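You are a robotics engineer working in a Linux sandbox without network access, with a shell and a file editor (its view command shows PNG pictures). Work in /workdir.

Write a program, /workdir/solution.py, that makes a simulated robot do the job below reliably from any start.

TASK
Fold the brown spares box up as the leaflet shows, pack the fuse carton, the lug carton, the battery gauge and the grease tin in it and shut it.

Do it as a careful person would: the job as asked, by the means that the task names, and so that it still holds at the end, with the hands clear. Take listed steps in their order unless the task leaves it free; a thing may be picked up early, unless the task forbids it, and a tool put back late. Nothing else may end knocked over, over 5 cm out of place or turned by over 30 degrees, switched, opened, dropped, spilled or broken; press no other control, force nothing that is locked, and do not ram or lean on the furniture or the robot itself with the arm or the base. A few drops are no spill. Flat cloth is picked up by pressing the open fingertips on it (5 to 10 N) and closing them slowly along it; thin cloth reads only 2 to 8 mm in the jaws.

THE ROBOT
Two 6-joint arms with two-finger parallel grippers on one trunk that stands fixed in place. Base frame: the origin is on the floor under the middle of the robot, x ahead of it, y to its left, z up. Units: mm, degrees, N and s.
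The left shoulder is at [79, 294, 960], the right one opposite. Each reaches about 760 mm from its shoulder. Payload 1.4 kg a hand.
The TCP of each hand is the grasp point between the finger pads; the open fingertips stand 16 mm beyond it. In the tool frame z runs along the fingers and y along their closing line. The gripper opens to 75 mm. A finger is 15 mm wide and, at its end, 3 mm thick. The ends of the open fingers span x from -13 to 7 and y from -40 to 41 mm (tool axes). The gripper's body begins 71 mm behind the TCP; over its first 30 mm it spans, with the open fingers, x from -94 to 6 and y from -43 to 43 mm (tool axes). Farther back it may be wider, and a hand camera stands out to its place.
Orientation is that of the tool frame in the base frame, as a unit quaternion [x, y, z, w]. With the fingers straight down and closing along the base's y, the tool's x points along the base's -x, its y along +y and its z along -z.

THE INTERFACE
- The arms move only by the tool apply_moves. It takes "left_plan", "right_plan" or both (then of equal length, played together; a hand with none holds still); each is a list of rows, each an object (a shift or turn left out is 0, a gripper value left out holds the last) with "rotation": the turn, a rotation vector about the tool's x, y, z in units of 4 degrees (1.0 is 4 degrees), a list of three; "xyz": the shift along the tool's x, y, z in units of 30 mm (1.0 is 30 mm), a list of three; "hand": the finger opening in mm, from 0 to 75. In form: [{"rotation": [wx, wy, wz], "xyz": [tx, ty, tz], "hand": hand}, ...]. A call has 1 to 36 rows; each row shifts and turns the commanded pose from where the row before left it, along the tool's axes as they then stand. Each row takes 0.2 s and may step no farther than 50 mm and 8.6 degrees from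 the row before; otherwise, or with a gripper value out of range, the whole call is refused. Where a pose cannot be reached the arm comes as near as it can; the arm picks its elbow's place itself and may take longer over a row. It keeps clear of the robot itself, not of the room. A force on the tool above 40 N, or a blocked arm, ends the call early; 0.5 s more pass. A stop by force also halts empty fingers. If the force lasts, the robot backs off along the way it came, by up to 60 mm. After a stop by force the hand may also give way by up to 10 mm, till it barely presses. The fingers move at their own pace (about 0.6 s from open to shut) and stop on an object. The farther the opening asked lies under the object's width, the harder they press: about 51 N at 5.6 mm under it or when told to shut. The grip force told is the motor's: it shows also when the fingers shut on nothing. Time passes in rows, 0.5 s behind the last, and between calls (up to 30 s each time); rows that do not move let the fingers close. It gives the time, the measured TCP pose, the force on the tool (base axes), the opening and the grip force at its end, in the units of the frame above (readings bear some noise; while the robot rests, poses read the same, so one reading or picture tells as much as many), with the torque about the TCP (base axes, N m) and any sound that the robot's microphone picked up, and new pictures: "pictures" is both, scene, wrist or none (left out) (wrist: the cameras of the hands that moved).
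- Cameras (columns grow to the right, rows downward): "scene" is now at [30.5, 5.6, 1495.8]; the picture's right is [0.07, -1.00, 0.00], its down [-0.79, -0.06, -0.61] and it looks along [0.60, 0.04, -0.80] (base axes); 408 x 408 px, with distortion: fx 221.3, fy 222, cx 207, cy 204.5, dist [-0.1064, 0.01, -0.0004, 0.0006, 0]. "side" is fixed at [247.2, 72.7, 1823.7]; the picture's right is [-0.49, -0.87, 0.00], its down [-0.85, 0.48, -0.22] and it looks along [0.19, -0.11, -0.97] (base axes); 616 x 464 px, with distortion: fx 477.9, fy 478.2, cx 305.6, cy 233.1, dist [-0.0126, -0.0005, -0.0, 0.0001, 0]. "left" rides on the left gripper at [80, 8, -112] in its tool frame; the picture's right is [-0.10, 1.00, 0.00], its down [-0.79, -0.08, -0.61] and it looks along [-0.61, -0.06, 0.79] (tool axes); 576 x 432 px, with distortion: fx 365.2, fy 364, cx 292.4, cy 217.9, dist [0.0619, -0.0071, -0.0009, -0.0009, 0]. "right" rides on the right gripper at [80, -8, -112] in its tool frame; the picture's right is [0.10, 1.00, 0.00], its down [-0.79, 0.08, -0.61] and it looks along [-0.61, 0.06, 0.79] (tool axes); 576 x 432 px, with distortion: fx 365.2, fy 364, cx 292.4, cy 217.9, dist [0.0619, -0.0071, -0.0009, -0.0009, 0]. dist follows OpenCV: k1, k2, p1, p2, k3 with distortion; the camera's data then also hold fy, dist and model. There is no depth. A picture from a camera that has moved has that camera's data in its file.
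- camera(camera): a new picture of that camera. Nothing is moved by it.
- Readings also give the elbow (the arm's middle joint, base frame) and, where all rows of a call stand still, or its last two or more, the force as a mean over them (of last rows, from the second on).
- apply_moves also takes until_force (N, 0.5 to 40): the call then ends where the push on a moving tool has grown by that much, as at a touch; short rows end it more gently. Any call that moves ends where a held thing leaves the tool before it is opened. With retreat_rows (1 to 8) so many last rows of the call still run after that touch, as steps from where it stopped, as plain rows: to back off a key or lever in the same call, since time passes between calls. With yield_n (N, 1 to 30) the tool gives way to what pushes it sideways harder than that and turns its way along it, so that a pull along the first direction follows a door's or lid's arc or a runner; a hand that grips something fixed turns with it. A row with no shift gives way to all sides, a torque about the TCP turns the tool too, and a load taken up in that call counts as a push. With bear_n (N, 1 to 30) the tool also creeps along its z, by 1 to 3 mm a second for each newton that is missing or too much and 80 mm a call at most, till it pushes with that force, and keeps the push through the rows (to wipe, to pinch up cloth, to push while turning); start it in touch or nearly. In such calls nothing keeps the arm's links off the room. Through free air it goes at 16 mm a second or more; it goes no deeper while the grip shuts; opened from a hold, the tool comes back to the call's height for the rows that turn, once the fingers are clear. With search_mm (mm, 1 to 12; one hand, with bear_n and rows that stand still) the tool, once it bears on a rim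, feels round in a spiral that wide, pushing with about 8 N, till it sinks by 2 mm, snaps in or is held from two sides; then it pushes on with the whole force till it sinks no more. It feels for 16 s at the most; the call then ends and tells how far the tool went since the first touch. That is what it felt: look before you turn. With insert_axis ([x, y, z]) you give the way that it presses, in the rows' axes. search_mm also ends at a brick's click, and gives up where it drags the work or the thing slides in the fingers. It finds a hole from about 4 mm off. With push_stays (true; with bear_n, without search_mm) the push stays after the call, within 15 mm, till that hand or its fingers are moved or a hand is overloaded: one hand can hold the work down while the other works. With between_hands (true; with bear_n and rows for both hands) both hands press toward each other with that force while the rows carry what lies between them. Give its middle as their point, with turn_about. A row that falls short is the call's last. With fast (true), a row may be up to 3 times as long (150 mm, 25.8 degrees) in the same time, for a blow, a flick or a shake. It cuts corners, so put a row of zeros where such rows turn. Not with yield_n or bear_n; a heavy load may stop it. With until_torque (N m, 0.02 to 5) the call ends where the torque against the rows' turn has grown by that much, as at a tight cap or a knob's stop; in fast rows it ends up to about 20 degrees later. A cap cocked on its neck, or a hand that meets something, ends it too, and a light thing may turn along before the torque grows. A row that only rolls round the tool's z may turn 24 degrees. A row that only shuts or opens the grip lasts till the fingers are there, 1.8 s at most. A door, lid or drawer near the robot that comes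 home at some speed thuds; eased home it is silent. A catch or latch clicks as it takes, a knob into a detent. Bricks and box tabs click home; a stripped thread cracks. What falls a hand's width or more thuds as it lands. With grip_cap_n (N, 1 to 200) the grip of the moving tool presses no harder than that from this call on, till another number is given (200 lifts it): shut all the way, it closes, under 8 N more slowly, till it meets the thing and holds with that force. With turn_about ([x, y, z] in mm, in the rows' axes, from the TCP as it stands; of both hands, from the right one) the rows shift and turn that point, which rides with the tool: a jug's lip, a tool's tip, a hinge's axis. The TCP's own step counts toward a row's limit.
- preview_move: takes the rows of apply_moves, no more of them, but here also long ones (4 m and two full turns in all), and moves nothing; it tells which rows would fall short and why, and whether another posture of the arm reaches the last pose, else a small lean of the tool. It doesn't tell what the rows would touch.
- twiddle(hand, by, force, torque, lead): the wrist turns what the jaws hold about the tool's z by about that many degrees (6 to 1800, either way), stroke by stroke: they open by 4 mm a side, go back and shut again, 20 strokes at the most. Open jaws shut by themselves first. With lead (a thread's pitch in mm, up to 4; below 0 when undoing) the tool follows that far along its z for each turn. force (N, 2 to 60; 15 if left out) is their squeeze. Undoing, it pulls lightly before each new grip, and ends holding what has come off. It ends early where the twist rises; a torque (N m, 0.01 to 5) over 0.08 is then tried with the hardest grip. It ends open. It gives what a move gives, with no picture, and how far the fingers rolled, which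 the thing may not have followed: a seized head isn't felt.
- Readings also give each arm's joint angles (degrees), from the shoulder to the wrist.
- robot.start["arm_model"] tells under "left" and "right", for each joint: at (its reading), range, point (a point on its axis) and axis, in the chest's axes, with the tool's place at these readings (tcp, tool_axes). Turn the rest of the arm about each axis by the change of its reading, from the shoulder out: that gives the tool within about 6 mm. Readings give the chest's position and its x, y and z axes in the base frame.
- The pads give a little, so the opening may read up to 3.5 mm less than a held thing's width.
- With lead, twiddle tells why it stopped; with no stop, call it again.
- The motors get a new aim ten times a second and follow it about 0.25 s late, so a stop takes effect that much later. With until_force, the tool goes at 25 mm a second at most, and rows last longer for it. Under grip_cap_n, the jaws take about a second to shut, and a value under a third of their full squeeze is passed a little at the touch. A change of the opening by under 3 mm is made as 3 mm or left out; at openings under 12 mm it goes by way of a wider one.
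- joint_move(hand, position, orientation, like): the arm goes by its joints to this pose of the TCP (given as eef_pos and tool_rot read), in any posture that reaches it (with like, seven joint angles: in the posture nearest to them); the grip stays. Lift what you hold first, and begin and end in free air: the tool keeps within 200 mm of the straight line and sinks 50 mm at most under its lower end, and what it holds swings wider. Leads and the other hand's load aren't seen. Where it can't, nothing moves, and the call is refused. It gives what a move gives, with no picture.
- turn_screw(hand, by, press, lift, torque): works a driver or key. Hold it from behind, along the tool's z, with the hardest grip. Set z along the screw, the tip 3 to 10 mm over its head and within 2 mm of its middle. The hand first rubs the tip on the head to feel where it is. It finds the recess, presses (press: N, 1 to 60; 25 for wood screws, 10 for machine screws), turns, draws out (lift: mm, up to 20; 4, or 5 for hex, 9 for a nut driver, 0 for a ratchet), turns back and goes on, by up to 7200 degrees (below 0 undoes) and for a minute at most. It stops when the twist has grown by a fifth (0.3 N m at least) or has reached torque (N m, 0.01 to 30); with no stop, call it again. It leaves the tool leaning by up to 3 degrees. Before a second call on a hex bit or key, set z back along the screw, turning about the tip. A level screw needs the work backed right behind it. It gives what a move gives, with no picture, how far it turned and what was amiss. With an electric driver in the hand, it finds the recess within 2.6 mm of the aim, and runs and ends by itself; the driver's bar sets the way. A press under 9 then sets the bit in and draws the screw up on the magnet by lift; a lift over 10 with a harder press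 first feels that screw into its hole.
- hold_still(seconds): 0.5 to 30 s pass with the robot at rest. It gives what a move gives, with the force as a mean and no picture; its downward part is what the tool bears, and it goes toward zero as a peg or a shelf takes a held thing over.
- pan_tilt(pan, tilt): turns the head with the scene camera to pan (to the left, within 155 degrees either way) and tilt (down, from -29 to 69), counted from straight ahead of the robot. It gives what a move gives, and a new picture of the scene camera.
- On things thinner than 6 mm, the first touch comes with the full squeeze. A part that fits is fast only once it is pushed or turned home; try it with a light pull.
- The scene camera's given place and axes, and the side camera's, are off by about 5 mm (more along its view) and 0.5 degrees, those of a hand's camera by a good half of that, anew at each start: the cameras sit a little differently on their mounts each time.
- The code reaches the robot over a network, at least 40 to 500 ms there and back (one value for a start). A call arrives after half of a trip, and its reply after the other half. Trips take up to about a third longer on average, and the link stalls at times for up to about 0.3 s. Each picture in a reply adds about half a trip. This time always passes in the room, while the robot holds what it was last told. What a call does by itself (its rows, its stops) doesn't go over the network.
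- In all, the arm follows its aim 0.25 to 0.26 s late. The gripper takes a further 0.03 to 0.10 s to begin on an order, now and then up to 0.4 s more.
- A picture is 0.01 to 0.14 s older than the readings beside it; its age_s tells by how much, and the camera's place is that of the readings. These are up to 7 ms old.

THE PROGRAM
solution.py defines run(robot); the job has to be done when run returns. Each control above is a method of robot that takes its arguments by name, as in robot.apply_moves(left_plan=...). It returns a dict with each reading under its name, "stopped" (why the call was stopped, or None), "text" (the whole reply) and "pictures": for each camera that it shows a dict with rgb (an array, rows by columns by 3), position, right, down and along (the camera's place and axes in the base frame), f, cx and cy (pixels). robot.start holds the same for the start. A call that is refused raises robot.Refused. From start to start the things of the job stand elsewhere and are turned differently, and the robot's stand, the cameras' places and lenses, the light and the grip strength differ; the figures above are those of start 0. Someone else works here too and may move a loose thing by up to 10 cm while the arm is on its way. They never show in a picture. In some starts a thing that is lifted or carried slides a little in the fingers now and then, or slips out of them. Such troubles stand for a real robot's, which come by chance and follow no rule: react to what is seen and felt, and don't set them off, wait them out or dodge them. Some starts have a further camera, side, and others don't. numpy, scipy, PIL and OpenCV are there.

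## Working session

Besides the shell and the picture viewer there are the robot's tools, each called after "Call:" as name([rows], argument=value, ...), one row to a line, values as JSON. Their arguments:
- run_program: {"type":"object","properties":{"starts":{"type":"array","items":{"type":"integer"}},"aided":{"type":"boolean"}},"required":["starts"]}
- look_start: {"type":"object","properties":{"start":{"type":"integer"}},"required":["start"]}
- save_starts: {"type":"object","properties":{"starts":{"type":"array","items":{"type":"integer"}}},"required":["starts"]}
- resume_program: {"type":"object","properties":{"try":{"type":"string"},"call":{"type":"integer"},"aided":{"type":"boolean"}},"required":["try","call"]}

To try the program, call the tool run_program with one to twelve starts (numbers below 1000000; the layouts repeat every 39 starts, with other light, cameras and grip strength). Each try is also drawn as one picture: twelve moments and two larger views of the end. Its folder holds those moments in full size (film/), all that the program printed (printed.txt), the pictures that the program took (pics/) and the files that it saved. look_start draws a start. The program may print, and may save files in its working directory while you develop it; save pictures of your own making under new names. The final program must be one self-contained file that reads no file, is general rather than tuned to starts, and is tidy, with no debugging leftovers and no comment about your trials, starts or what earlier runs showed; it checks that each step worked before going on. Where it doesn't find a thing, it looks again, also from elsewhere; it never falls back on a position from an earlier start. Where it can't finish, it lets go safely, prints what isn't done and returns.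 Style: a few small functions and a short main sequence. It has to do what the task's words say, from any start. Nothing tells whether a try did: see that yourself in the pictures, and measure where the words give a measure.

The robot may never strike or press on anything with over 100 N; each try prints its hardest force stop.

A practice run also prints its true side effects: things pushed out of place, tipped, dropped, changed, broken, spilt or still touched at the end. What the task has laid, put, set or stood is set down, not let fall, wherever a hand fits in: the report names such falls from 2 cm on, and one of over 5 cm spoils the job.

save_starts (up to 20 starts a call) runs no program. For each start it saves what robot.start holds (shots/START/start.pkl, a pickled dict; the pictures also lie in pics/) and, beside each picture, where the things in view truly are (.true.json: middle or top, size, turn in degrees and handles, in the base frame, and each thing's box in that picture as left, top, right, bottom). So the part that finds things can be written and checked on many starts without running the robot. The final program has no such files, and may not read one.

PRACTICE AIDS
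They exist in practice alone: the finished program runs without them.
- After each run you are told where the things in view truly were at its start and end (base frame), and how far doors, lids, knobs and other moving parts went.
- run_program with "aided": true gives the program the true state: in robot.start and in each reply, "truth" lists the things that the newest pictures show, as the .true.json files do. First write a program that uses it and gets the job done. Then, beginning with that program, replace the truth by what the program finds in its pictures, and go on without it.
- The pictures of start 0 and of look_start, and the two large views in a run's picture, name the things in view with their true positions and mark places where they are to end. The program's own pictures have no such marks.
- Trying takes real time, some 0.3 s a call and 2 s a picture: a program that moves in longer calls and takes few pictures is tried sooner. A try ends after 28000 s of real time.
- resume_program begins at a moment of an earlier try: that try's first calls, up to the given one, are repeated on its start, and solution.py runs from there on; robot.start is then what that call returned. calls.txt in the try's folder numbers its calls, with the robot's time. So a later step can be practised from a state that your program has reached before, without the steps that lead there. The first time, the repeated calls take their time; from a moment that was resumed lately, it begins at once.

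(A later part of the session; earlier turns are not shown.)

View /tmp/m.png

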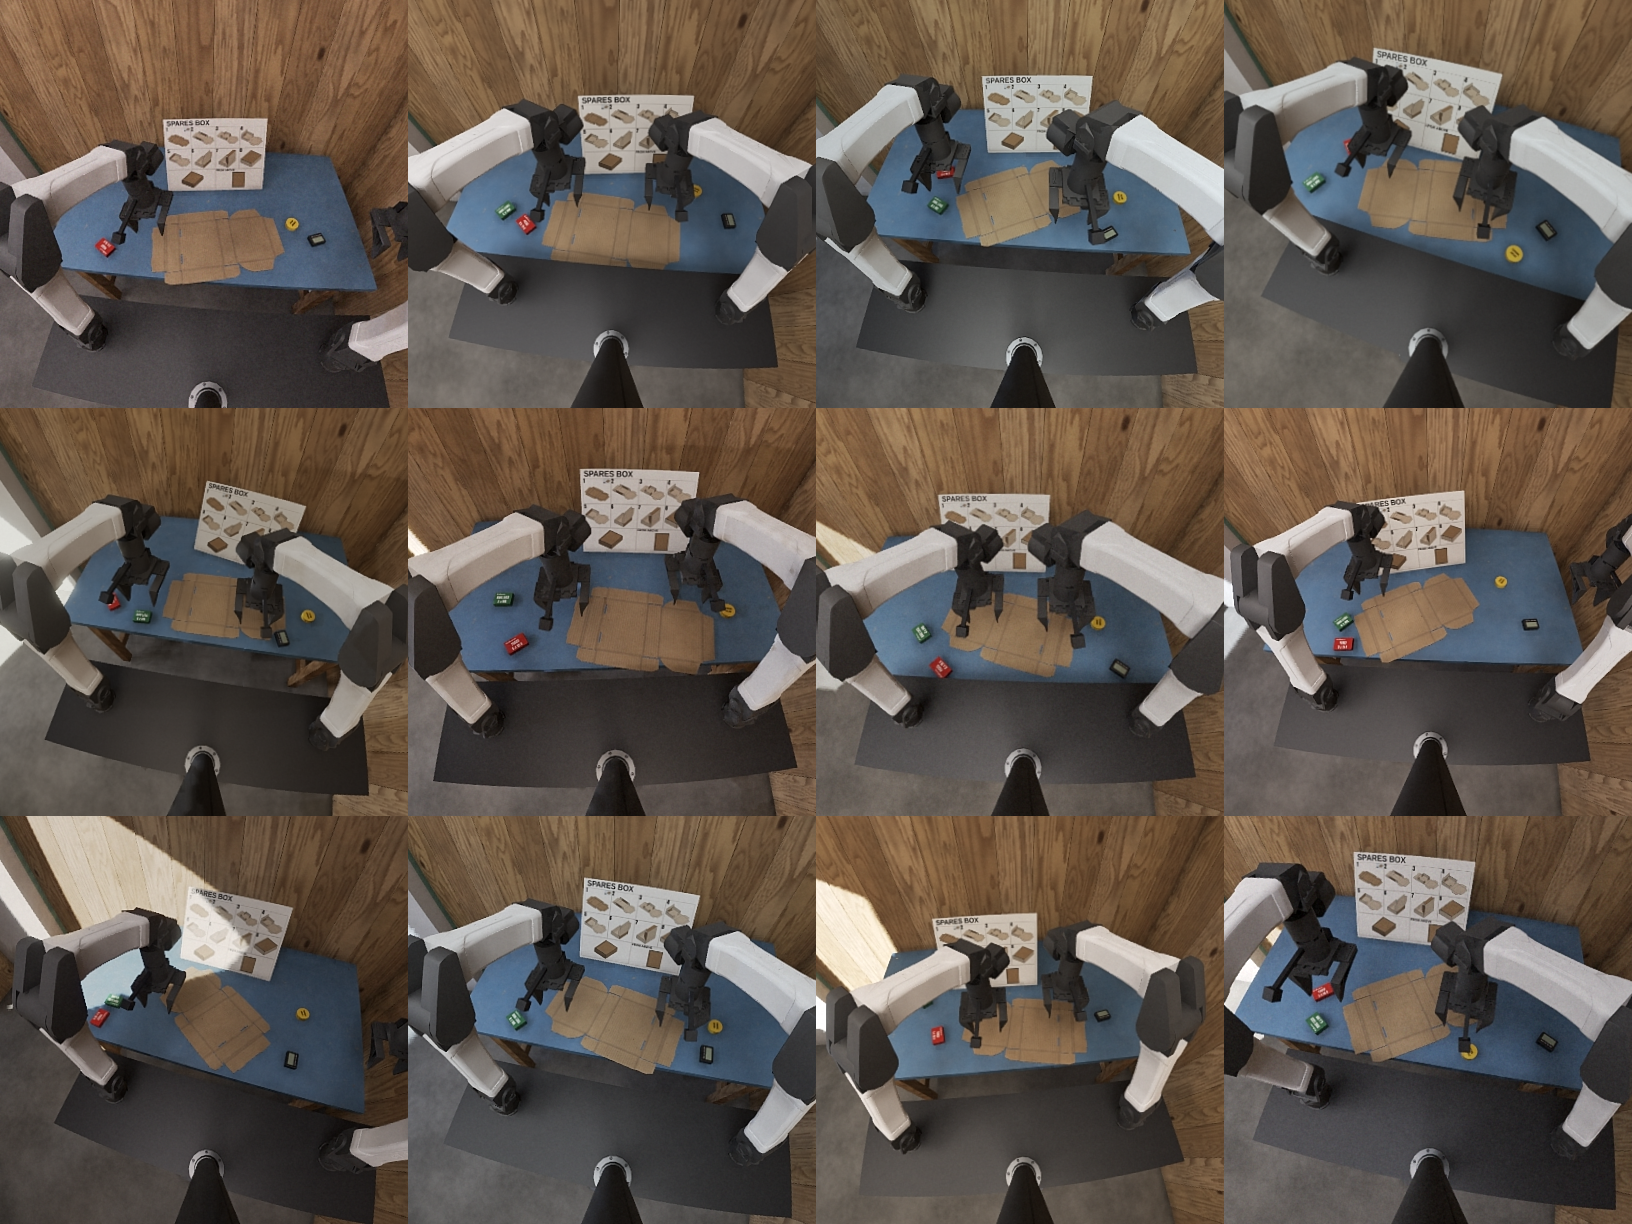

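```bash
cd /workdir; mkdir -p dev; cat > dev/u.py <<'E'
import numpy as np, cv2, json, pickle
def Kd(p): return np.array([[p['f'],0,p['cx']],[0,p.get('fy',p['f']),p['cy']],[0,0,1.]]), np.array(p.get('dist',[0]*5),float)
def axes(p): return np.array([p['right'],p['down'],p['along']],float)
def rays(p,uv):
    K,d=Kd(p); n=cv2.undistortPointsIter(np.array(uv,float).reshape(-1,1,2),K,d,None,None,(3,30,1e-9)).reshape(-1,2)
    return np.c_[n,np.ones(len(n))]@axes(p)
def onz(p,uv,z):
    r=rays(p,uv); c=np.array(p['position'],float); return c+r*((z-c[2])/r[:,2])[:,None]
def proj(p,X):
    K,d=Kd(p); Y=(np.array(X,float).reshape(-1,3)-np.array(p['position']))@axes(p).T
    return cv2.projectPoints(Y,np.zeros(3),np.zeros(3),K,d)[0].reshape(-1,2)
def tri(obs):
    A=np.zeros((3,3));b=np.zeros(3)
    for p,uv in obs:
        r=rays(p,[uv])[0]; r/=np.linalg.norm(r); M=np.eye(3)-np.outer(r,r); A+=M; b+=M@np.array(p['position'])
    return np.linalg.solve(A,b)
def load(path):
    p=json.load(open(path[:-4]+'.json')); p['rgb']=cv2.imread(path)[...,::-1].copy(); return p
def start(s): return pickle.load(open(f'/workdir/shots/{s}/start.pkl','rb'))
def truth(s):
    th={}
    for c in ['side','scene','left','right']:
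        for t in json.load(open(f'/workdir/shots/{s}/pics/000_{c}.true.json'))['things']: th.setdefault(t['name'],t)
    return th
E
cd dev; python3 -c "
from u import *
P=start(0)['pictures']
for a,b in [((164,119),(75,112)),((267,118),(263,4)),((263,190),(305,120)),((167,191),(157,212))]:
    print(tri([(P['scene'],a),(P['side'],b)]).round())
print(onz(P['side'],[(45,463),(535,195),(403,0),(0,160)],740).round())
im=P['side']['rgb'][0:220,60:320][...,::-1]
cv2.imwrite('/tmp/a.png',cv2.resize(im,None,fx=4,fy=4,interpolation=cv2.INTER_CUBIC))
"
```

```text
[ 825.  242. 1005.]
[ 851. -173. 1013.]
[ 719. -197.  725.]
[685. 237. 722.]
[[ 298.  674.  740.]
 [ 278. -569.  740.]
 [ 886. -579.  740.]
 [ 984.  509.  740.]]
```

View /tmp/a.png

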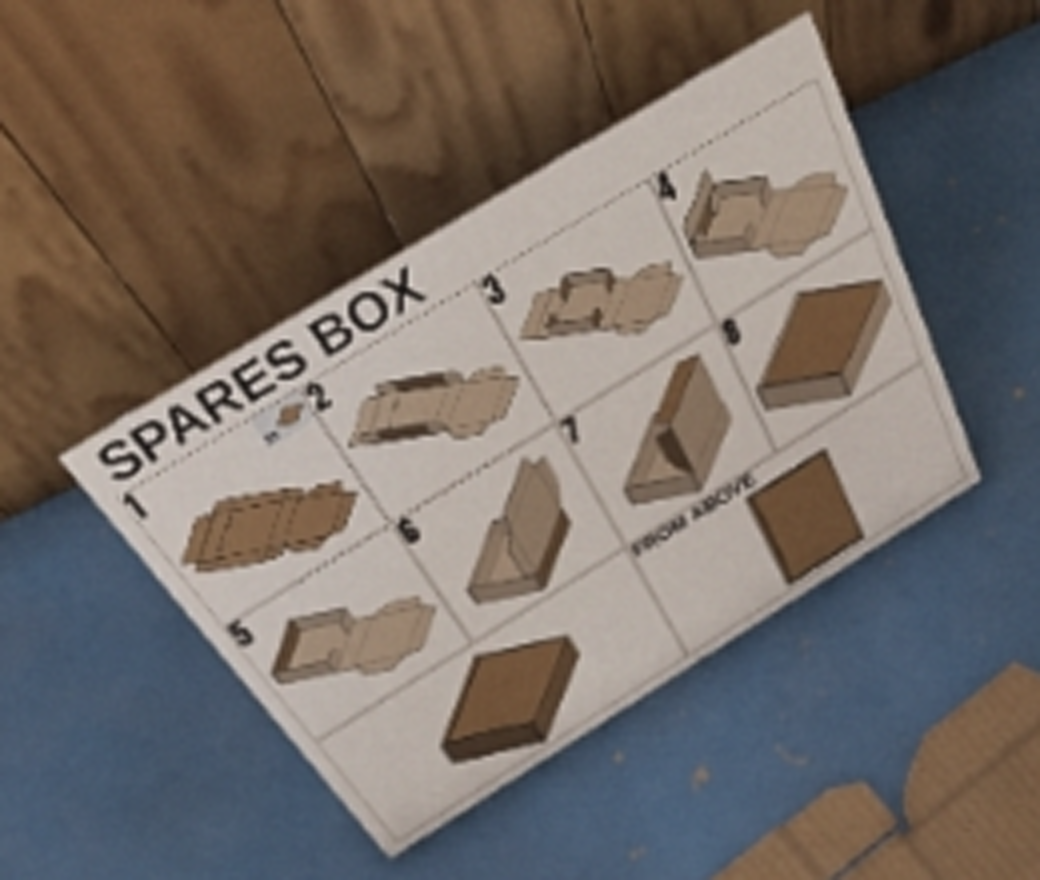

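```bash
cd /workdir; cat > solution.py <<'E'
import numpy as np, pickle, os, sys
from scipy.spatial.transform import Rotation as Rot
DOWN=np.array([[-1,0,0],[0,1,0],[0,0,-1.]])
def rot(ax,deg): return Rot.from_rotvec(np.array(ax,float)/np.linalg.norm(ax)*np.radians(deg)).as_matrix()
class Arm:
    def __init__(s,robot,side):
        s.r=robot;s.side=side;s.p=np.array(robot.start[side+'_eef_pos']);s.R=Rot.from_quat(robot.start[side+'_tool_rot']).as_matrix()
    def rows(s,p,R,step=35,turn=7,hand=None):
        p=np.array(p,float); w=Rot.from_matrix(s.R.T@R).as_rotvec()
        n=max(1,int(np.ceil(max(np.linalg.norm(p-s.p)/step,np.degrees(np.linalg.norm(w))/turn))))
        d=(p-s.p)/n; out=[]
        for i in range(n):
            r={'xyz':list(s.R.T@d/30),'rotation':list(np.degrees(w)/n/4)}
            if hand is not None:r['hand']=hand
            out.append(r); s.p=s.p+d; s.R=s.R@Rot.from_rotvec(w/n).as_matrix()
        return out
    def go(s,p,R,pictures='none',**k):
        o=s.r.apply_moves(**{s.side+'_plan':s.rows(p,R,**k)},pictures=pictures)
        print(s.side,'cmd',s.p.round(1),'err',(np.array(o[s.side+'_eef_pos'])-s.p).round(1),np.degrees(Rot.from_matrix(Rot.from_quat(o[s.side+'_tool_rot']).as_matrix()@s.R.T).as_rotvec()).round(1),o[s.side+'_force'],o['stopped'],o['time'])
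        return o
def run(robot):
    print(os.getcwd(), [a for a in dir(robot) if not a.startswith('_')])
    L=Arm(robot,'left');Rr=Arm(robot,'right')
    R=rot([0,1,0],-44)@DOWN
    for a,ys in ((L,(170,50)),(Rr,(-120,-20))):
        for y in ys:
            for z in (960,890):
                o=a.go([640+(z-890)*0.45,y,z],R,pictures='wrist')
        o=a.go([400,300 if a is L else -300,980],DOWN)
    print(o['text'])
    R=rot([0,1,0],20)@DOWN
    for x in (330,450):
        for y in (200,60):
            L.go([x,y,880],R,pictures='wrist')
    L.go([400,400,980],DOWN)
    for x in (330,450):
        for y in (-80,-200):
            Rr.go([x,y,880],R,pictures='wrist')
    o=Rr.go([400,-400,980],DOWN,pictures='both')
    print(list(o['pictures']))
    o=robot.camera(camera='side'); print(o.keys(), o['text'])
E
```

```text
(no output)
```

Call:
run_program(starts=[0], aided=true)

```text
start 0: the program ran to its end; ended at 38 s after 21 calls; force stops 0; side effects: none; picture: runs/003_start0/film.png
truly, at the start (base frame, mm): brown spares box middle [416.0, 65.0, 741.0], turned -169.0 degrees; fuse carton middle [366.0, 419.0, 749.0], turned 59.0 degrees; brown spares box inside top [416.0, 64.0, 743.0], turned -169.0 degrees; lug carton middle [524.0, 359.0, 750.0], turned -31.0 degrees; battery gauge middle [457.0, -380.0, 750.0], turned 108.0 degrees; grease tin middle [522.0, -293.0, 749.0], turned 139.0 degrees; brown spares box inner wall middle [385.0, 217.0, 741.0], turned to 0.0 degrees (shut 90.0, open 0.0); brown spares box wall top middle [390.0, 191.0, 741.0], turned to -0.0 degrees (shut 90.0, open 0.0); brown spares box front wall middle [396.0, 164.0, 741.0], turned to -0.0 degrees (shut 90.0, open 0.0); brown spares box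 right front ear middle [277.0, 142.0, 741.0], turned to -0.0 degrees (shut 90.0, open 0.0); brown spares box right side middle [297.0, 42.0, 741.0], turned to 0.0 degrees (shut 90.0, open 0.0); brown spares box left front ear middle [514.0, 189.0, 741.0], turned to -0.0 degrees (shut 90.0, open 0.0); brown spares box left side middle [534.0, 89.0, 741.0], turned to 0.0 degrees (shut 90.0, open 0.0); brown spares box back wall middle [435.0, -33.0, 741.0], turned to -0.0 degrees (shut 90.0, open 0.0); brown spares box right back ear middle [317.0, -57.0, 741.0], turned to 0.0 degrees (shut 90.0, open 0.0); brown spares box left back ear middle [553.0, -9.0, 741.0], turned to 0.0 degrees (shut 90.0, open 0.0)
truly, at the end (base frame, mm): brown spares box middle [416.0, 65.0, 741.0], turned -169.0 degrees; fuse carton middle [366.0, 419.0, 749.0], turned 59.0 degrees; brown spares box inside top [416.0, 64.0, 743.0], turned -169.0 degrees; lug carton middle [524.0, 359.0, 750.0], turned -31.0 degrees; battery gauge middle [457.0, -380.0, 750.0], turned 108.0 degrees; grease tin middle [522.0, -293.0, 749.0], turned 139.0 degrees; brown spares box lid flap middle [472.0, -216.0, 741.0], turned to 0.0 degrees (shut 90.0, open 0.0); brown spares box right lid wing middle [346.0, -152.0, 741.0], turned to 0.0 degrees (shut 90.0, open 0.0); brown spares box inner wall middle [385.0, 217.0, 741.0], turned to 0.0 degrees (shut 90.0, open 0.0); brown spares box wall top middle [390.0, 191.0, 741.0], turned to -0.0 degrees (shut 90.0, open 0.0); brown spares box lid middle [454.0, -127.0, 741.0], turned to 0.0 degrees (shut 90.0, open 0.0); brown spares box front wall middle [396.0, 164.0, 741.0], turned to -0.0 degrees (shut 90.0, open 0.0); brown spares box left front ear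 middle [514.0, 189.0, 741.0], turned to -0.0 degrees (shut 90.0, open 0.0)
truly, parts that move: brown spares box inner wall turns from 90 (shut) to 0 (open) degrees: 0 at the start, 0 to 0 on the way, 0 at the end; brown spares box wall top turns from 90 (shut) to 0 (open) degrees: -0 at the start, -0 to -0 on the way, -0 at the end; brown spares box front wall turns from 90 (shut) to 0 (open) degrees: -0 at the start, -0 to -0 on the way, -0 at the end; brown spares box right front ear turns from 90 (shut) to 0 (open) degrees: -0 at the start, -0 to -0 on the way, -0 at the end; brown spares box right side turns from 90 (shut) to 0 (open) degrees: 0 at the start, 0 to 0 on the way, 0 at the end; brown spares box left front ear turns from 90 (shut) to 0 (open) degrees: -0 at the start, -0 to -0 on the way, -0 at the end; brown spares box left side turns from 90 (shut) to 0 (open) degrees: 0 at the start, 0 to 0 on the way, 0 at the end; brown spares box back wall turns from 90 (shut) to 0 (open) degrees: -0 at the start, -0 to -0 on the way, -0 at the end
50. 890.] err [-14.6  48.8 -39. ] [ 0.6  1.7 -0.4] [7.7, -3.3, -1.1] None 6.7
left cmd [400. 300. 980.] err [-11.6  45.  -34.6] [0.2 0.8 0.5] [3.7, 0.3, 0.3] None 9.6
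right cmd [ 671.5 -120.   960. ] err [-17.5 -15.6   2.4] [0.4 1.5 0.3] [-3.4, -2.0, -1.5] None 13.2
right cmd [ 640. -120.  890.] err [-23.1 -16.9  -7.6] [-0.1  3.1  0.3] [6.2, 1.6, -0.3] None 14.5
right cmd [671.5 -20.  960. ] err [-31.7 -52.1 -20.2] [0.3 1.3 0.2] [-3.4, -1.3, -0.1] None 16.0
right cmd [640. -20. 890.] err [-37.1 -52.9 -33. ] [-0.5  3.   0.3] [7.5, 3.9, -1.2] None 17.4
right cmd [ 400. -300.  980.] err [-33.8 -51.9 -22.1] [ 0.1  2.7 -0.3] [-1.5, 0.5, -2.8] None 20.2
time: 20.2
left_eef_pos: [388.4, 345.1, 945.7]
left_tool_rot: [-0.004, 1.0, 0.002, -0.006]
left_force: [1.2, -0.1, -0.4]
left_ft_torque: [0.01, -0.08, 0.01]
left_gripper_width: 75.0
left_gripper_force: 0.1
left_joint angles: [-6.8, 23.7, 0.0, 83.7, 73.3, 90.2, -6.4]
left_elbow: [184.8, 314.9, 1202.0]
right_eef_pos: [366.2, -351.9, 957.9]
right_tool_rot: [0.003, 1.0, 0.001, -0.024]
right_force: [-1.5, 0.5, -2.8]
right_ft_torque: [-0.04, -0.03, -0.05]
right_gripper_width: 75.0
right_gripper_force: 0.2
right_joint angles: [-8.3, 20.8, 0.0, 85.4, 76.6, 90.3, -8.1]
right_elbow: [172.9, -316.1, 1206.9]
right joints allow a turn about the tool's z of: [130.0, -110.0]
chest position: [0.1, -0.2, 960.0]
chest axes: [[1.0, 0.0, 0.0], [0.0, 1.0, 0.0], [0.0, 0.0, 1.0]]
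head pan, tilt: [4.2, 52.7]
left cmd [330. 200. 880.] err [-11.5  50.4 -24.4] [ 0.1 -0.9 -0.2] [0.5, 0.6, 1.6] None 21.9
left cmd [330.  60. 880.] err [-12.4  48.8 -25.7] [-0.2 -0.9 -0.2] [-3.4, 3.2, -0.1] None 23.3
left cmd [450. 200. 880.] err [-21.7  35.2 -24.1] [-0.3 -0.7  0.5] [-6.0, 0.1, -0.6] None 25.2
left cmd [450.  60. 880.] err [-24.5 144.8 -25.2] [-0.  -0.9 -0.2] [-2.7, 1.1, 0.4] None 26.2
left cmd [400. 400. 980.] err [-25.6 140.8 -28.3] [ 0.6 -1.1  0.3] [-3.1, -2.9, -0.7] None 29.1
right cmd [330. -80. 880.] err [-36.2 -53.1 -13.4] [-0.1  1.4  0.2] [-3.7, -1.0, -0.5] None 31.3
right cmd [ 330. -200.  880.] err [-34.3 -48.  -15.7] [-0.1  2.6 -0.5] [2.7, 0.9, -0.8] None 32.8
right cmd [450. -80. 880.] err [-52.9 -74.3 -16.9] [-0.1  1.   0.5] [-5.2, -1.9, -0.5] None 34.4
right cmd [ 450. -200.  880.] err [-56.5 -68.8 -22. ] [ 0.3  2.6 -0.5] [5.5, 1.4, -0.2] None 35.9
right cmd [ 400. -400.  980.] err [-55.  -70.2 -26.2] [ 0.2  3.  -0.2] [-1.1, 1.1, -1.4] None 37.9
['scene', 'right']
dict_keys(['stopped', 'text', 'taken', 'truth', 'pictures']) taken
```

```bash
cd /workdir/runs/003_start0; ls . pics; head -8 printed.txt; cat calls.txt | cut -c1-300 | head -30
```

```text
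.:
calls.txt
film
film.png
pics
printed.txt
solution.py

pics:
000_left.json
000_left.png
000_right.json
000_right.png
000_scene.json
000_scene.png
000_side.json
000_side.png
001_left.json
001_left.png
002_left.json
002_left.png
003_left.json
003_left.png
005_left.json
005_left.png
007_right.json
007_right.png
009_right.json
009_right.png
010_right.json
010_right.png
011_right.json
011_right.png
014_left.json
014_left.png
015_left.json
015_left.png
016_left.json
016_left.png
017_left.json
017_left.png
020_right.json
020_right.png
022_right.json
022_right.png
023_right.json
023_right.png
024_right.json
024_right.png
025_right.json
025_right.png
025_scene.json
025_scene.png
026_side.json
026_side.png
/workdir/runs/003_start0 ['Refused', 'start']
left cmd [671.5 170.  960. ] err [-4.  -2.1 -1.6] [-0.4  1.1 -0.2] [-5.8, 0.7, -1.0] None 2.7
left cmd [640. 170. 890.] err [ 1.   2.5 -1.6] [-0.2  0.1 -0.1] [1.7, -0.3, -0.4] None 4.0
left cmd [671.5  50.  960. ] err [-10.6  47.1 -15.7] [-0.6 -1.  -0.5] [-1.2, 1.1, 0.6] None 5.4
left cmd [640.  50. 890.] err [-14.6  48.8 -39. ] [ 0.6  1.7 -0.4] [7.7, -3.3, -1.1] None 6.7
left cmd [400. 300. 980.] err [-11.6  45.  -34.6] [0.2 0.8 0.5] [3.7, 0.3, 0.3] None 9.6
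right cmd [ 671.5 -120.   960. ] err [-17.5 -15.6   2.4] [0.4 1.5 0.3] [-3.4, -2.0, -1.5] None 13.2
right cmd [ 640. -120.  890.] err [-23.1 -16.9  -7.6] [-0.1  3.1  0.3] [6.2, 1.6, -0.3] None 14.5
1 2.7 s apply_moves
2 4.0 s apply_moves
3 5.4 s apply_moves
4 6.7 s apply_moves
5 9.6 s apply_moves
6 13.2 s apply_moves
7 14.5 s apply_moves
8 16.0 s apply_moves
9 17.4 s apply_moves
10 20.2 s apply_moves
11 21.9 s apply_moves
12 23.3 s apply_moves
13 25.2 s apply_moves
14 26.2 s apply_moves
15 29.1 s apply_moves
16 31.3 s apply_moves
17 32.8 s apply_moves
18 34.4 s apply_moves
19 35.9 s apply_moves
20 37.9 s apply_moves
21 38.1 s camera
```

```bash
cd /workdir/runs/003_start0/pics; python3 -c "
import cv2,numpy as np
ims=[cv2.imread(f)[:330] for f in ['001_left.png','002_left.png','003_left.png','007_right.png','009_right.png','010_right.png']]
cv2.imwrite('/tmp/m.png',np.vstack([np.hstack(ims[i*3:i*3+3]) for i in range(2)]))
"
```

```text
(no output)
```

View /tmp/m.png

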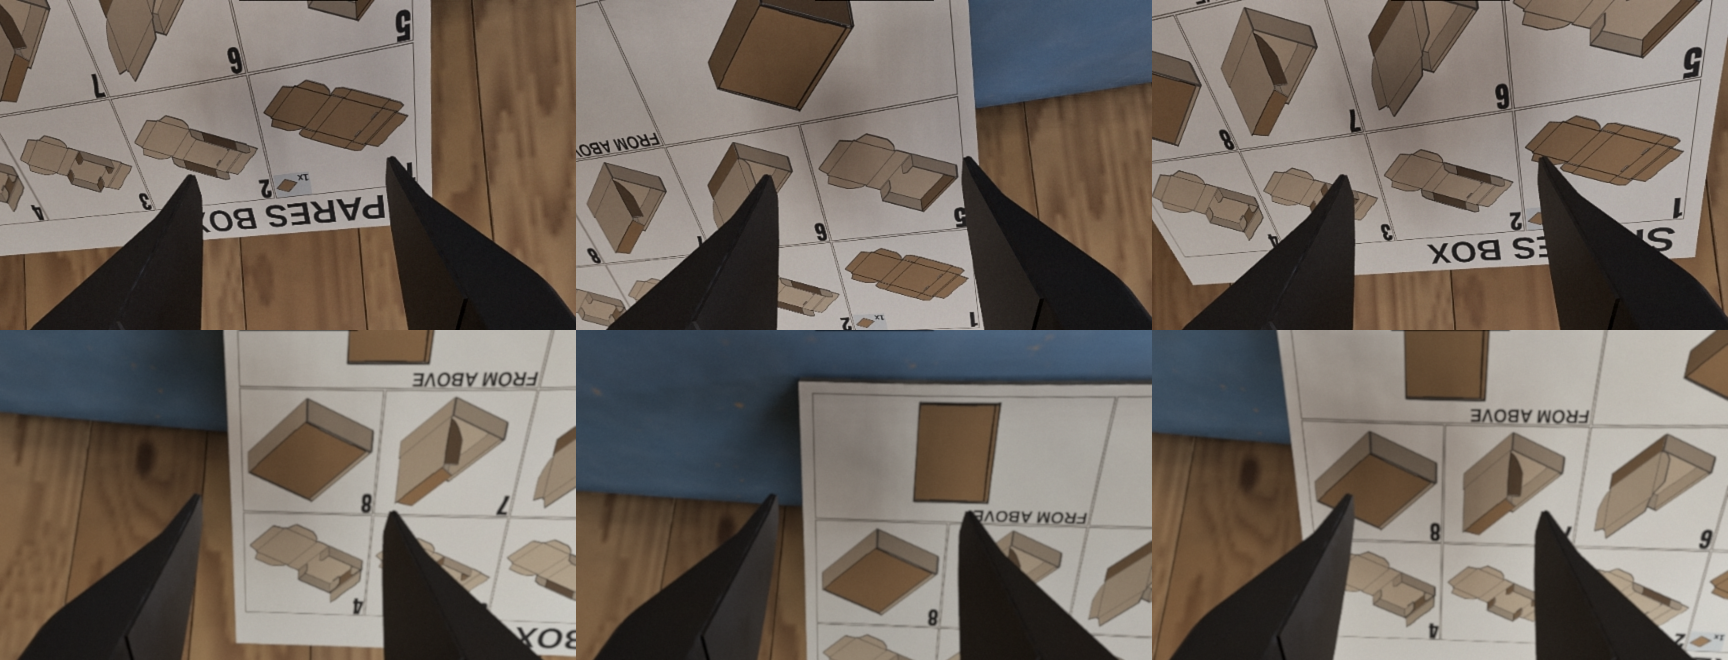

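```bash
cd /workdir/runs/003_start0/pics; python3 -c "
import cv2,numpy as np
def c(f,x0,y0,x1,y1):
    im=cv2.imread(f)[y0:y1,x0:x1][::-1,::-1]
    im=cv2.resize(im,(450,400),interpolation=cv2.INTER_CUBIC); return cv2.convertScaleAbs(im,alpha=1.45)
ims=[c('001_left.png',255,45,415,187),c('001_left.png',125,85,270,215),c('001_left.png',5,110,145,235),c('007_right.png',240,175,375,295),
c('002_left.png',235,105,390,240),c('010_right.png',430,90,576,220),c('003_left.png',40,0,200,142),c('007_right.png',240,55,385,185)]
cv2.imwrite('/tmp/m.png',np.vstack([np.hstack(ims[i*4:i*4+4]) for i in range(2)]))
ims=[cv2.imread(f)[:330] for f in ['014_left.png','015_left.png','016_left.png','020_right.png','022_right.png','023_right.png']]
cv2.imwrite('/tmp/m2.png',np.vstack([np.hstack(ims[i*3:i*3+3]) for i in range(2)]))
"
```

```text
(no output)
```

View /tmp/m.png

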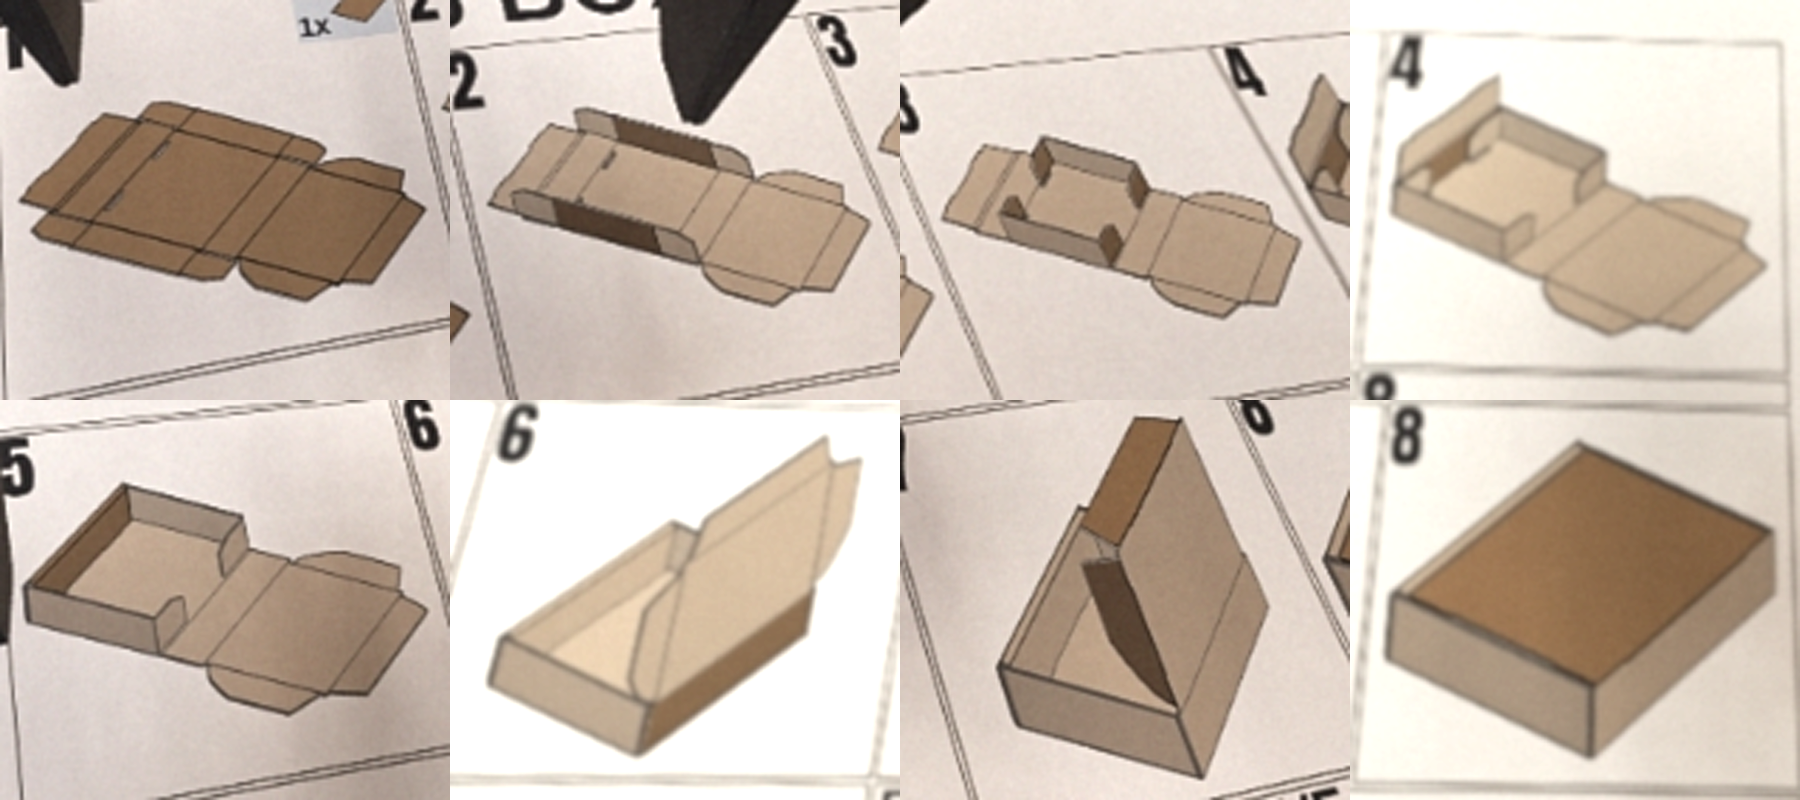

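View /tmp/m2.png

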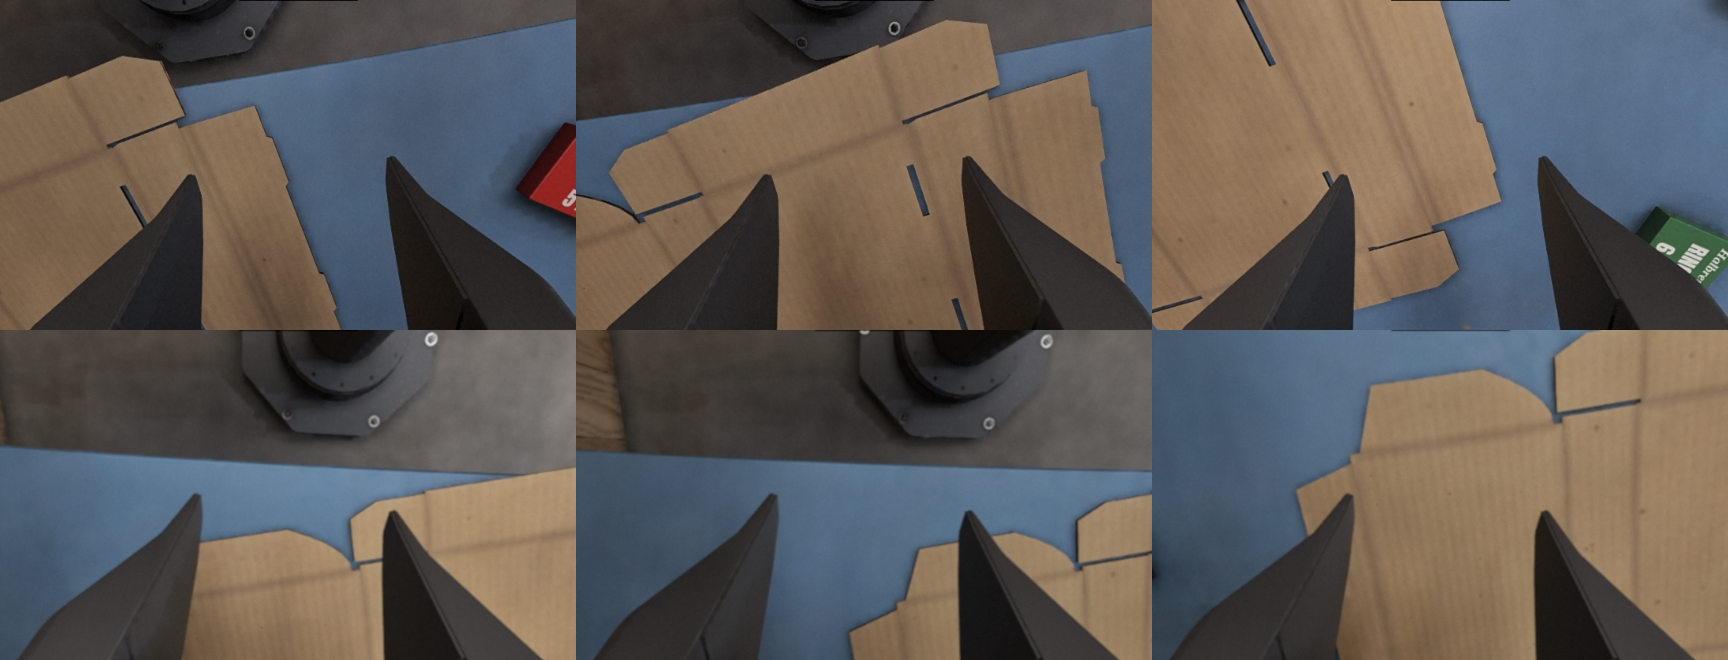

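```bash
cd /workdir; pip list 2>/dev/null | head -30
cd dev; python3 -c "
from u import *
import collections
D=collections.defaultdict(list)
for s in range(39):
    th=truth(s); b=th['brown spares box']
    g=lambda n,k: np.array(th['brown spares box '+n][k],float)
    # fit yaw from many points
    a=np.radians(b['yaw']); 
    try:
        d=g('right side','centre')-g('left side','centre'); a=np.arctan2(d[1],d[0])
    except KeyError: pass
    R=np.array([[np.cos(a),-np.sin(a),0],[np.sin(a),np.cos(a),0],[0,0,1]])
    for n,t in th.items():
        if n.startswith('brown'):
            for k in ['centre','pivot','handles','top']:
                if k in t: D[n[17:],k].append(R.T@(np.array(t[k],float).reshape(-1,3)[0]-np.array(b['centre'][:2]+[740])))
            if 'axis' in t: D[n[17:],'axis'].append(R.T@t['axis'])
            if 'now' in t: D[n[17:],'now'].append([t['now']]*3)
for k in sorted(D): 
    if k[1]!='now': print(k,len(D[k]),np.mean(D[k],0).round(1))
    else: print('   now',np.min(D[k]),np.max(D[k]))
"
```

```text
('', 'centre') 39 [0. 0. 1.]
('back wall', 'axis') 38 [1. 0. 0.]
('back wall', 'centre') 38 [ -0.  100.7   1. ]
   now -0.0 -0.0
('back wall', 'pivot') 38 [-0.  76.6  1. ]
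('front wall', 'axis') 35 [-1. -0.  0.]
('front wall', 'centre') 35 [   0.2 -100.8    1. ]
   now -0.0 -0.0
('front wall', 'pivot') 35 [  0.2 -76.7   1. ]
('inner wall', 'axis') 32 [-1. -0.  0.]
('inner wall', 'centre') 32 [   0.2 -155.1    1. ]
('inner wall', 'handles') 32 [ 1.000e-01 -1.707e+02  1.000e+00]
   now 0.0 0.0
('inner wall', 'pivot') 32 [   0.2 -131.4    1. ]
('inside', 'top') 39 [0.  1.7 3. ]
('left back ear', 'axis') 16 [1. 0. 0.]
('left back ear', 'centre') 16 [-120.7   99.9    1. ]
('left back ear', 'handles') 16 [-111.2  120.4    1. ]
   now 0.0 0.0
('left back ear', 'pivot') 16 [-121.4   72.9    1. ]
('left front ear', 'axis') 21 [-1. -0.  0.]
('left front ear', 'centre') 21 [-120.3 -102.7    1. ]
('left front ear', 'handles') 21 [-110.4 -125.4    1. ]
   now -0.0 -0.0
('left front ear', 'pivot') 21 [-121.   -73.4    1. ]
('left lid wing', 'axis') 15 [-0.  1.  0.]
('left lid wing', 'centre') 15 [-110.7  199.1    1. ]
('left lid wing', 'handles') 15 [-124.3  210.1    1. ]
   now 0.0 0.0
('left lid wing', 'pivot') 15 [-92.4 196.1   1. ]
('left side', 'axis') 17 [-0.  1.  0.]
('left side', 'centre') 17 [-120.6   -0.2    1.1]
   now 0.0 0.0
('left side', 'pivot') 17 [-96.4  -0.3   1.1]
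('lid', 'axis') 28 [1. 0. 0.]
('lid', 'centre') 28 [ -0.3 196.3   1. ]
   now 0.0 0.0
('lid', 'pivot') 28 [ -0.2 124.6   1. ]
('lid flap', 'axis') 27 [1. 0. 0.]
('lid flap', 'centre') 27 [ -0.3 287.3   1. ]
('lid flap', 'handles') 27 [ -0.4 299.5   1. ]
   now 0.0 0.0
('lid flap', 'pivot') 27 [ -0.5 267.6   1. ]
('right back ear', 'axis') 29 [1. 0. 0.]
('right back ear', 'centre') 29 [120.4 100.3   1. ]
('right back ear', 'handles') 29 [116.2 120.7   1. ]
   now 0.0 0.0
('right back ear', 'pivot') 29 [121.2  73.3   1. ]
('right front ear', 'axis') 32 [-1. -0.  0.]
('right front ear', 'centre') 32 [ 120.6 -102.4    1. ]
('right front ear', 'handles') 32 [ 116.3 -125.2    1. ]
   now -0.0 -0.0
('right front ear', 'pivot') 32 [121.4 -73.2   1. ]
('right lid wing', 'axis') 30 [ 0. -1.  0.]
('right lid wing', 'centre') 30 [110.2 199.4   1. ]
('right lid wing', 'handles') 30 [123.9 210.4   1. ]
   now 0.0 0.0
('right lid wing', 'pivot') 30 [ 91.9 196.4   1. ]
('right side', 'axis') 30 [ 0. -1.  0.]
('right side', 'centre') 30 [120.7   0.    1. ]
   now 0.0 0.0
('right side', 'pivot') 30 [96.4 -0.   1. ]
('wall top', 'axis') 34 [-1. -0.  0.]
('wall top', 'centre') 34 [ 1.000e-01 -1.281e+02  1.000e+00]
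   now -0.0 -0.0
('wall top', 'pivot') 34 [   0.2 -124.7    1. ]
```

```bash
cd /workdir/dev; cat > rect.py <<'E'
from u import *
def top(p,x0=150,x1=900,y0=-700,y1=750,res=2.0,z=740):
    xs=np.arange(x1,x0,-res); ys=np.arange(y1,y0,-res)
    X,Y=np.meshgrid(xs,ys,indexing='ij'); uv=proj(p,np.c_[X.ravel(),Y.ravel(),np.full(X.size,z)]).reshape(*X.shape,2).astype(np.float32)
    return cv2.remap(p['rgb'],uv[...,0],uv[...,1],cv2.INTER_LINEAR)
if __name__=='__main__':
    ims=[]
    for s in range(39):
        im=top(start(s)['pictures']['side'],x0=100,x1=1000,res=5)[...,::-1].copy()
        for x in (200,300,400): cv2.line(im,(0,(1000-x)//5),(290,(1000-x)//5),(0,255,0),1)
        cv2.putText(im,str(s),(2,14),0,.5,(0,255,255),1); ims.append(im)
    ims+= [ims[0]*0]*3
    cv2.imwrite('/tmp/m.png',np.vstack([np.hstack(ims[i*6:i*6+6]) for i in range(7)]))
E
python3 rect.py
```

```text
(no output)
```

View /tmp/m.png

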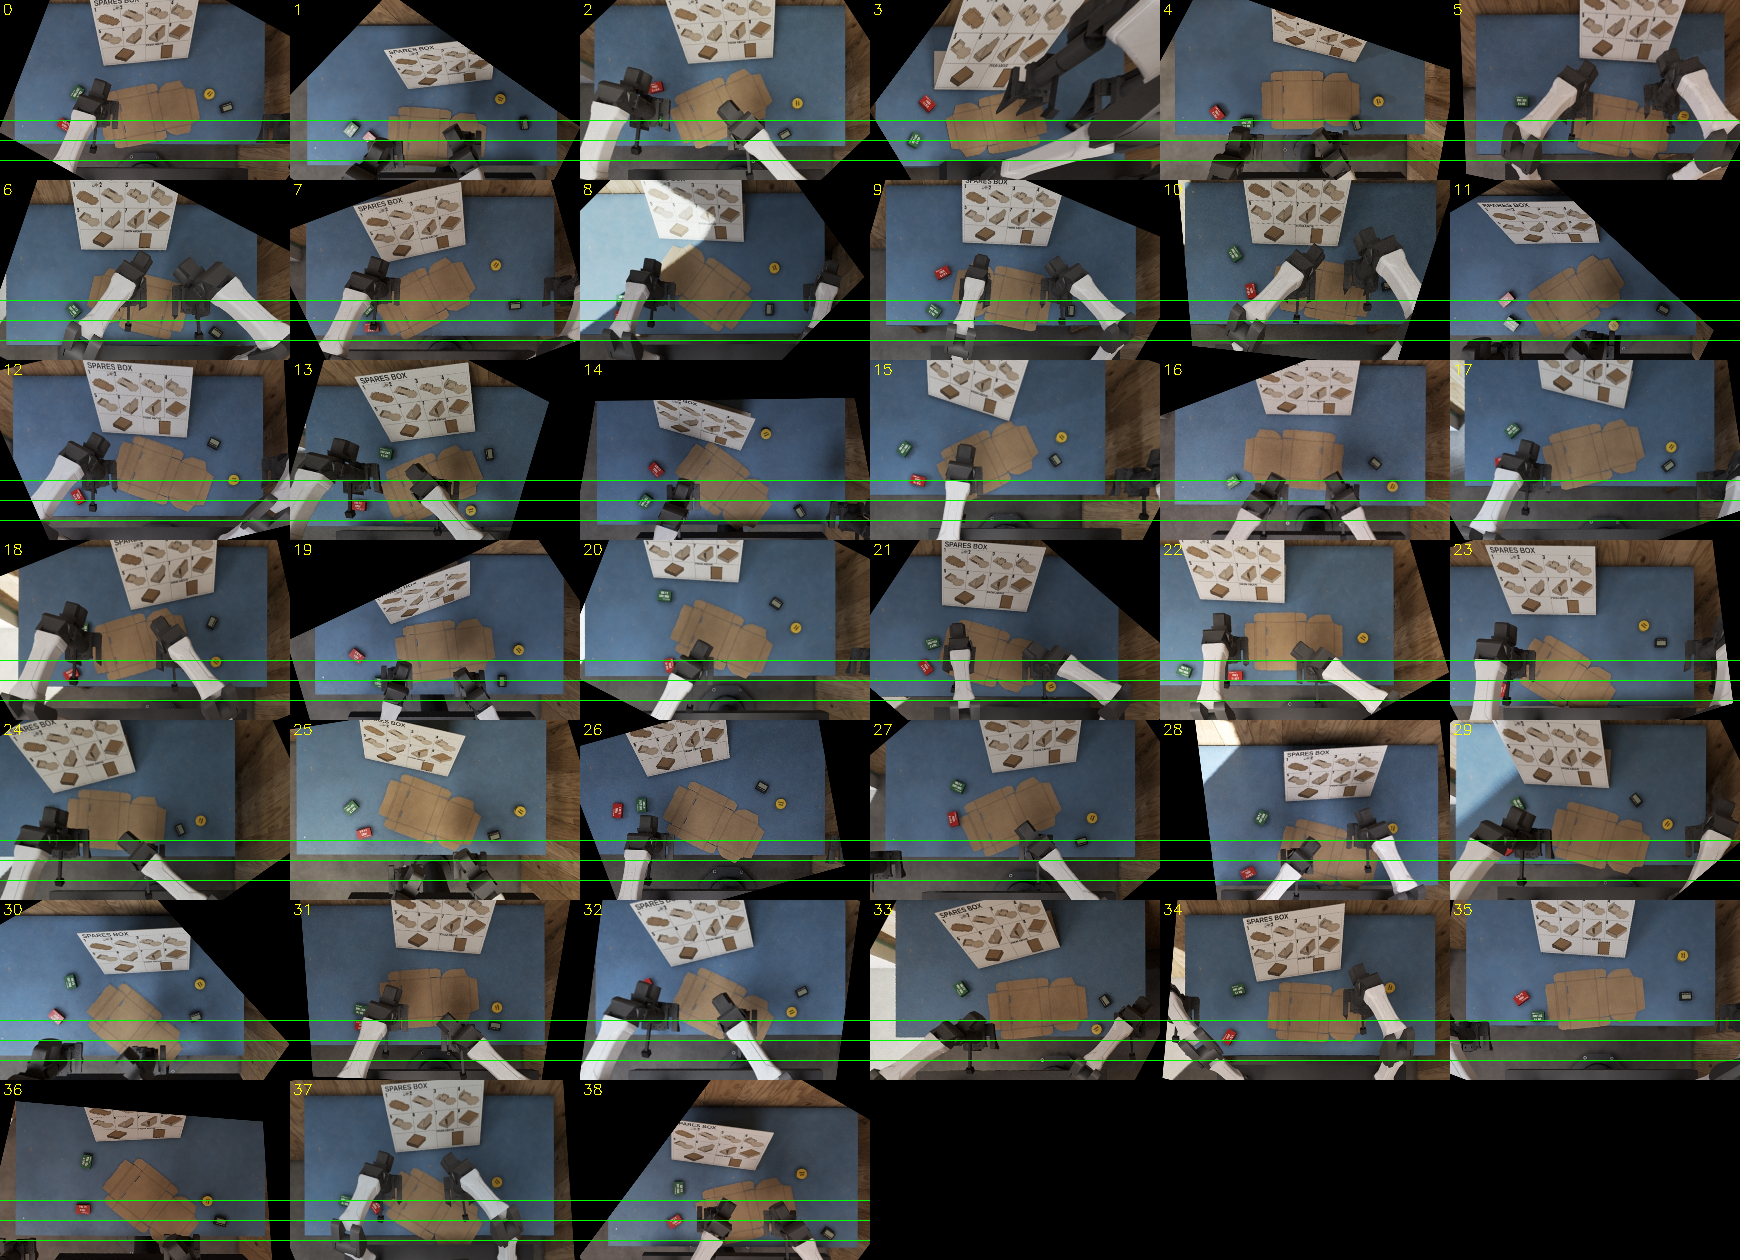

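```bash
cd /workdir/dev; cat > avg.py <<'E'
from u import *
res=0.5
xs=np.arange(-160,160,res); ys=np.arange(-195,325,res)
X,Y=np.meshgrid(xs,ys,indexing='ij')
def view(s,cam='side'):
    th=truth(s); b=th['brown spares box']; a=np.radians(b['yaw'])
    P=np.c_[b['centre'][0]+np.cos(a)*X.ravel()-np.sin(a)*Y.ravel(),b['centre'][1]+np.sin(a)*X.ravel()+np.cos(a)*Y.ravel(),np.full(X.size,742)]
    p=start(s)['pictures'][cam]; uv=proj(p,P).reshape(*X.shape,2).astype(np.float32)
    return cv2.remap(p['rgb'],uv[...,0],uv[...,1],cv2.INTER_CUBIC).astype(np.float32)
def feat(im): return cv2.GaussianBlur(np.clip((im[...,0]-im[...,2])/(im.sum(2)+10)*8+.3,0,1),(0,0),2)
S=[4,14,16,17,19,22,24,25,26,30,33,35,36,11,12]
V=[view(s) for s in S]; ref=feat(V[S.index(35)])
out=[];Ws=[]
for v in V:
    W=np.eye(2,3,dtype=np.float32)
    for sg in (12,4,1):
        _,W=cv2.findTransformECC(cv2.GaussianBlur(ref,(0,0),sg),cv2.GaussianBlur(feat(v),(0,0),sg),W,cv2.MOTION_AFFINE,(3,40,1e-5))
    Ws.append(W)
Wm=np.vstack([np.mean(Ws,0),[0,0,1]])
for v,W in zip(V,Ws):
    W=(np.vstack([W,[0,0,1]])@np.linalg.inv(Wm))[:2]
    o=cv2.warpAffine(v,W,v.shape[1::-1],flags=cv2.INTER_CUBIC|cv2.WARP_INVERSE_MAP); out.append(o/np.median(o[250:400,350:450])*130)
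m=np.median(out,0); np.save('avg.npy',m)
im=cv2.resize(np.clip(m,0,255).astype(np.uint8)[...,::-1],None,fx=1.5,fy=1.5,interpolation=cv2.INTER_CUBIC)
for y in range(-180,321,20):
    cv2.putText(im,str(y),(int((y+195)*3)-12,12),0,.4,(255,255,255),1)
    for x in range(-140,141,20): cv2.circle(im,(int((y+195)*3),int((x+160)*3)),1,(0,255,0),-1)
for x in range(-140,141,20): cv2.putText(im,str(x),(0,int((x+160)*3)+4),0,.4,(255,255,255),1)
cv2.imwrite('/tmp/m.png',im)
E
python3 avg.py
```

```text
(no output)
```

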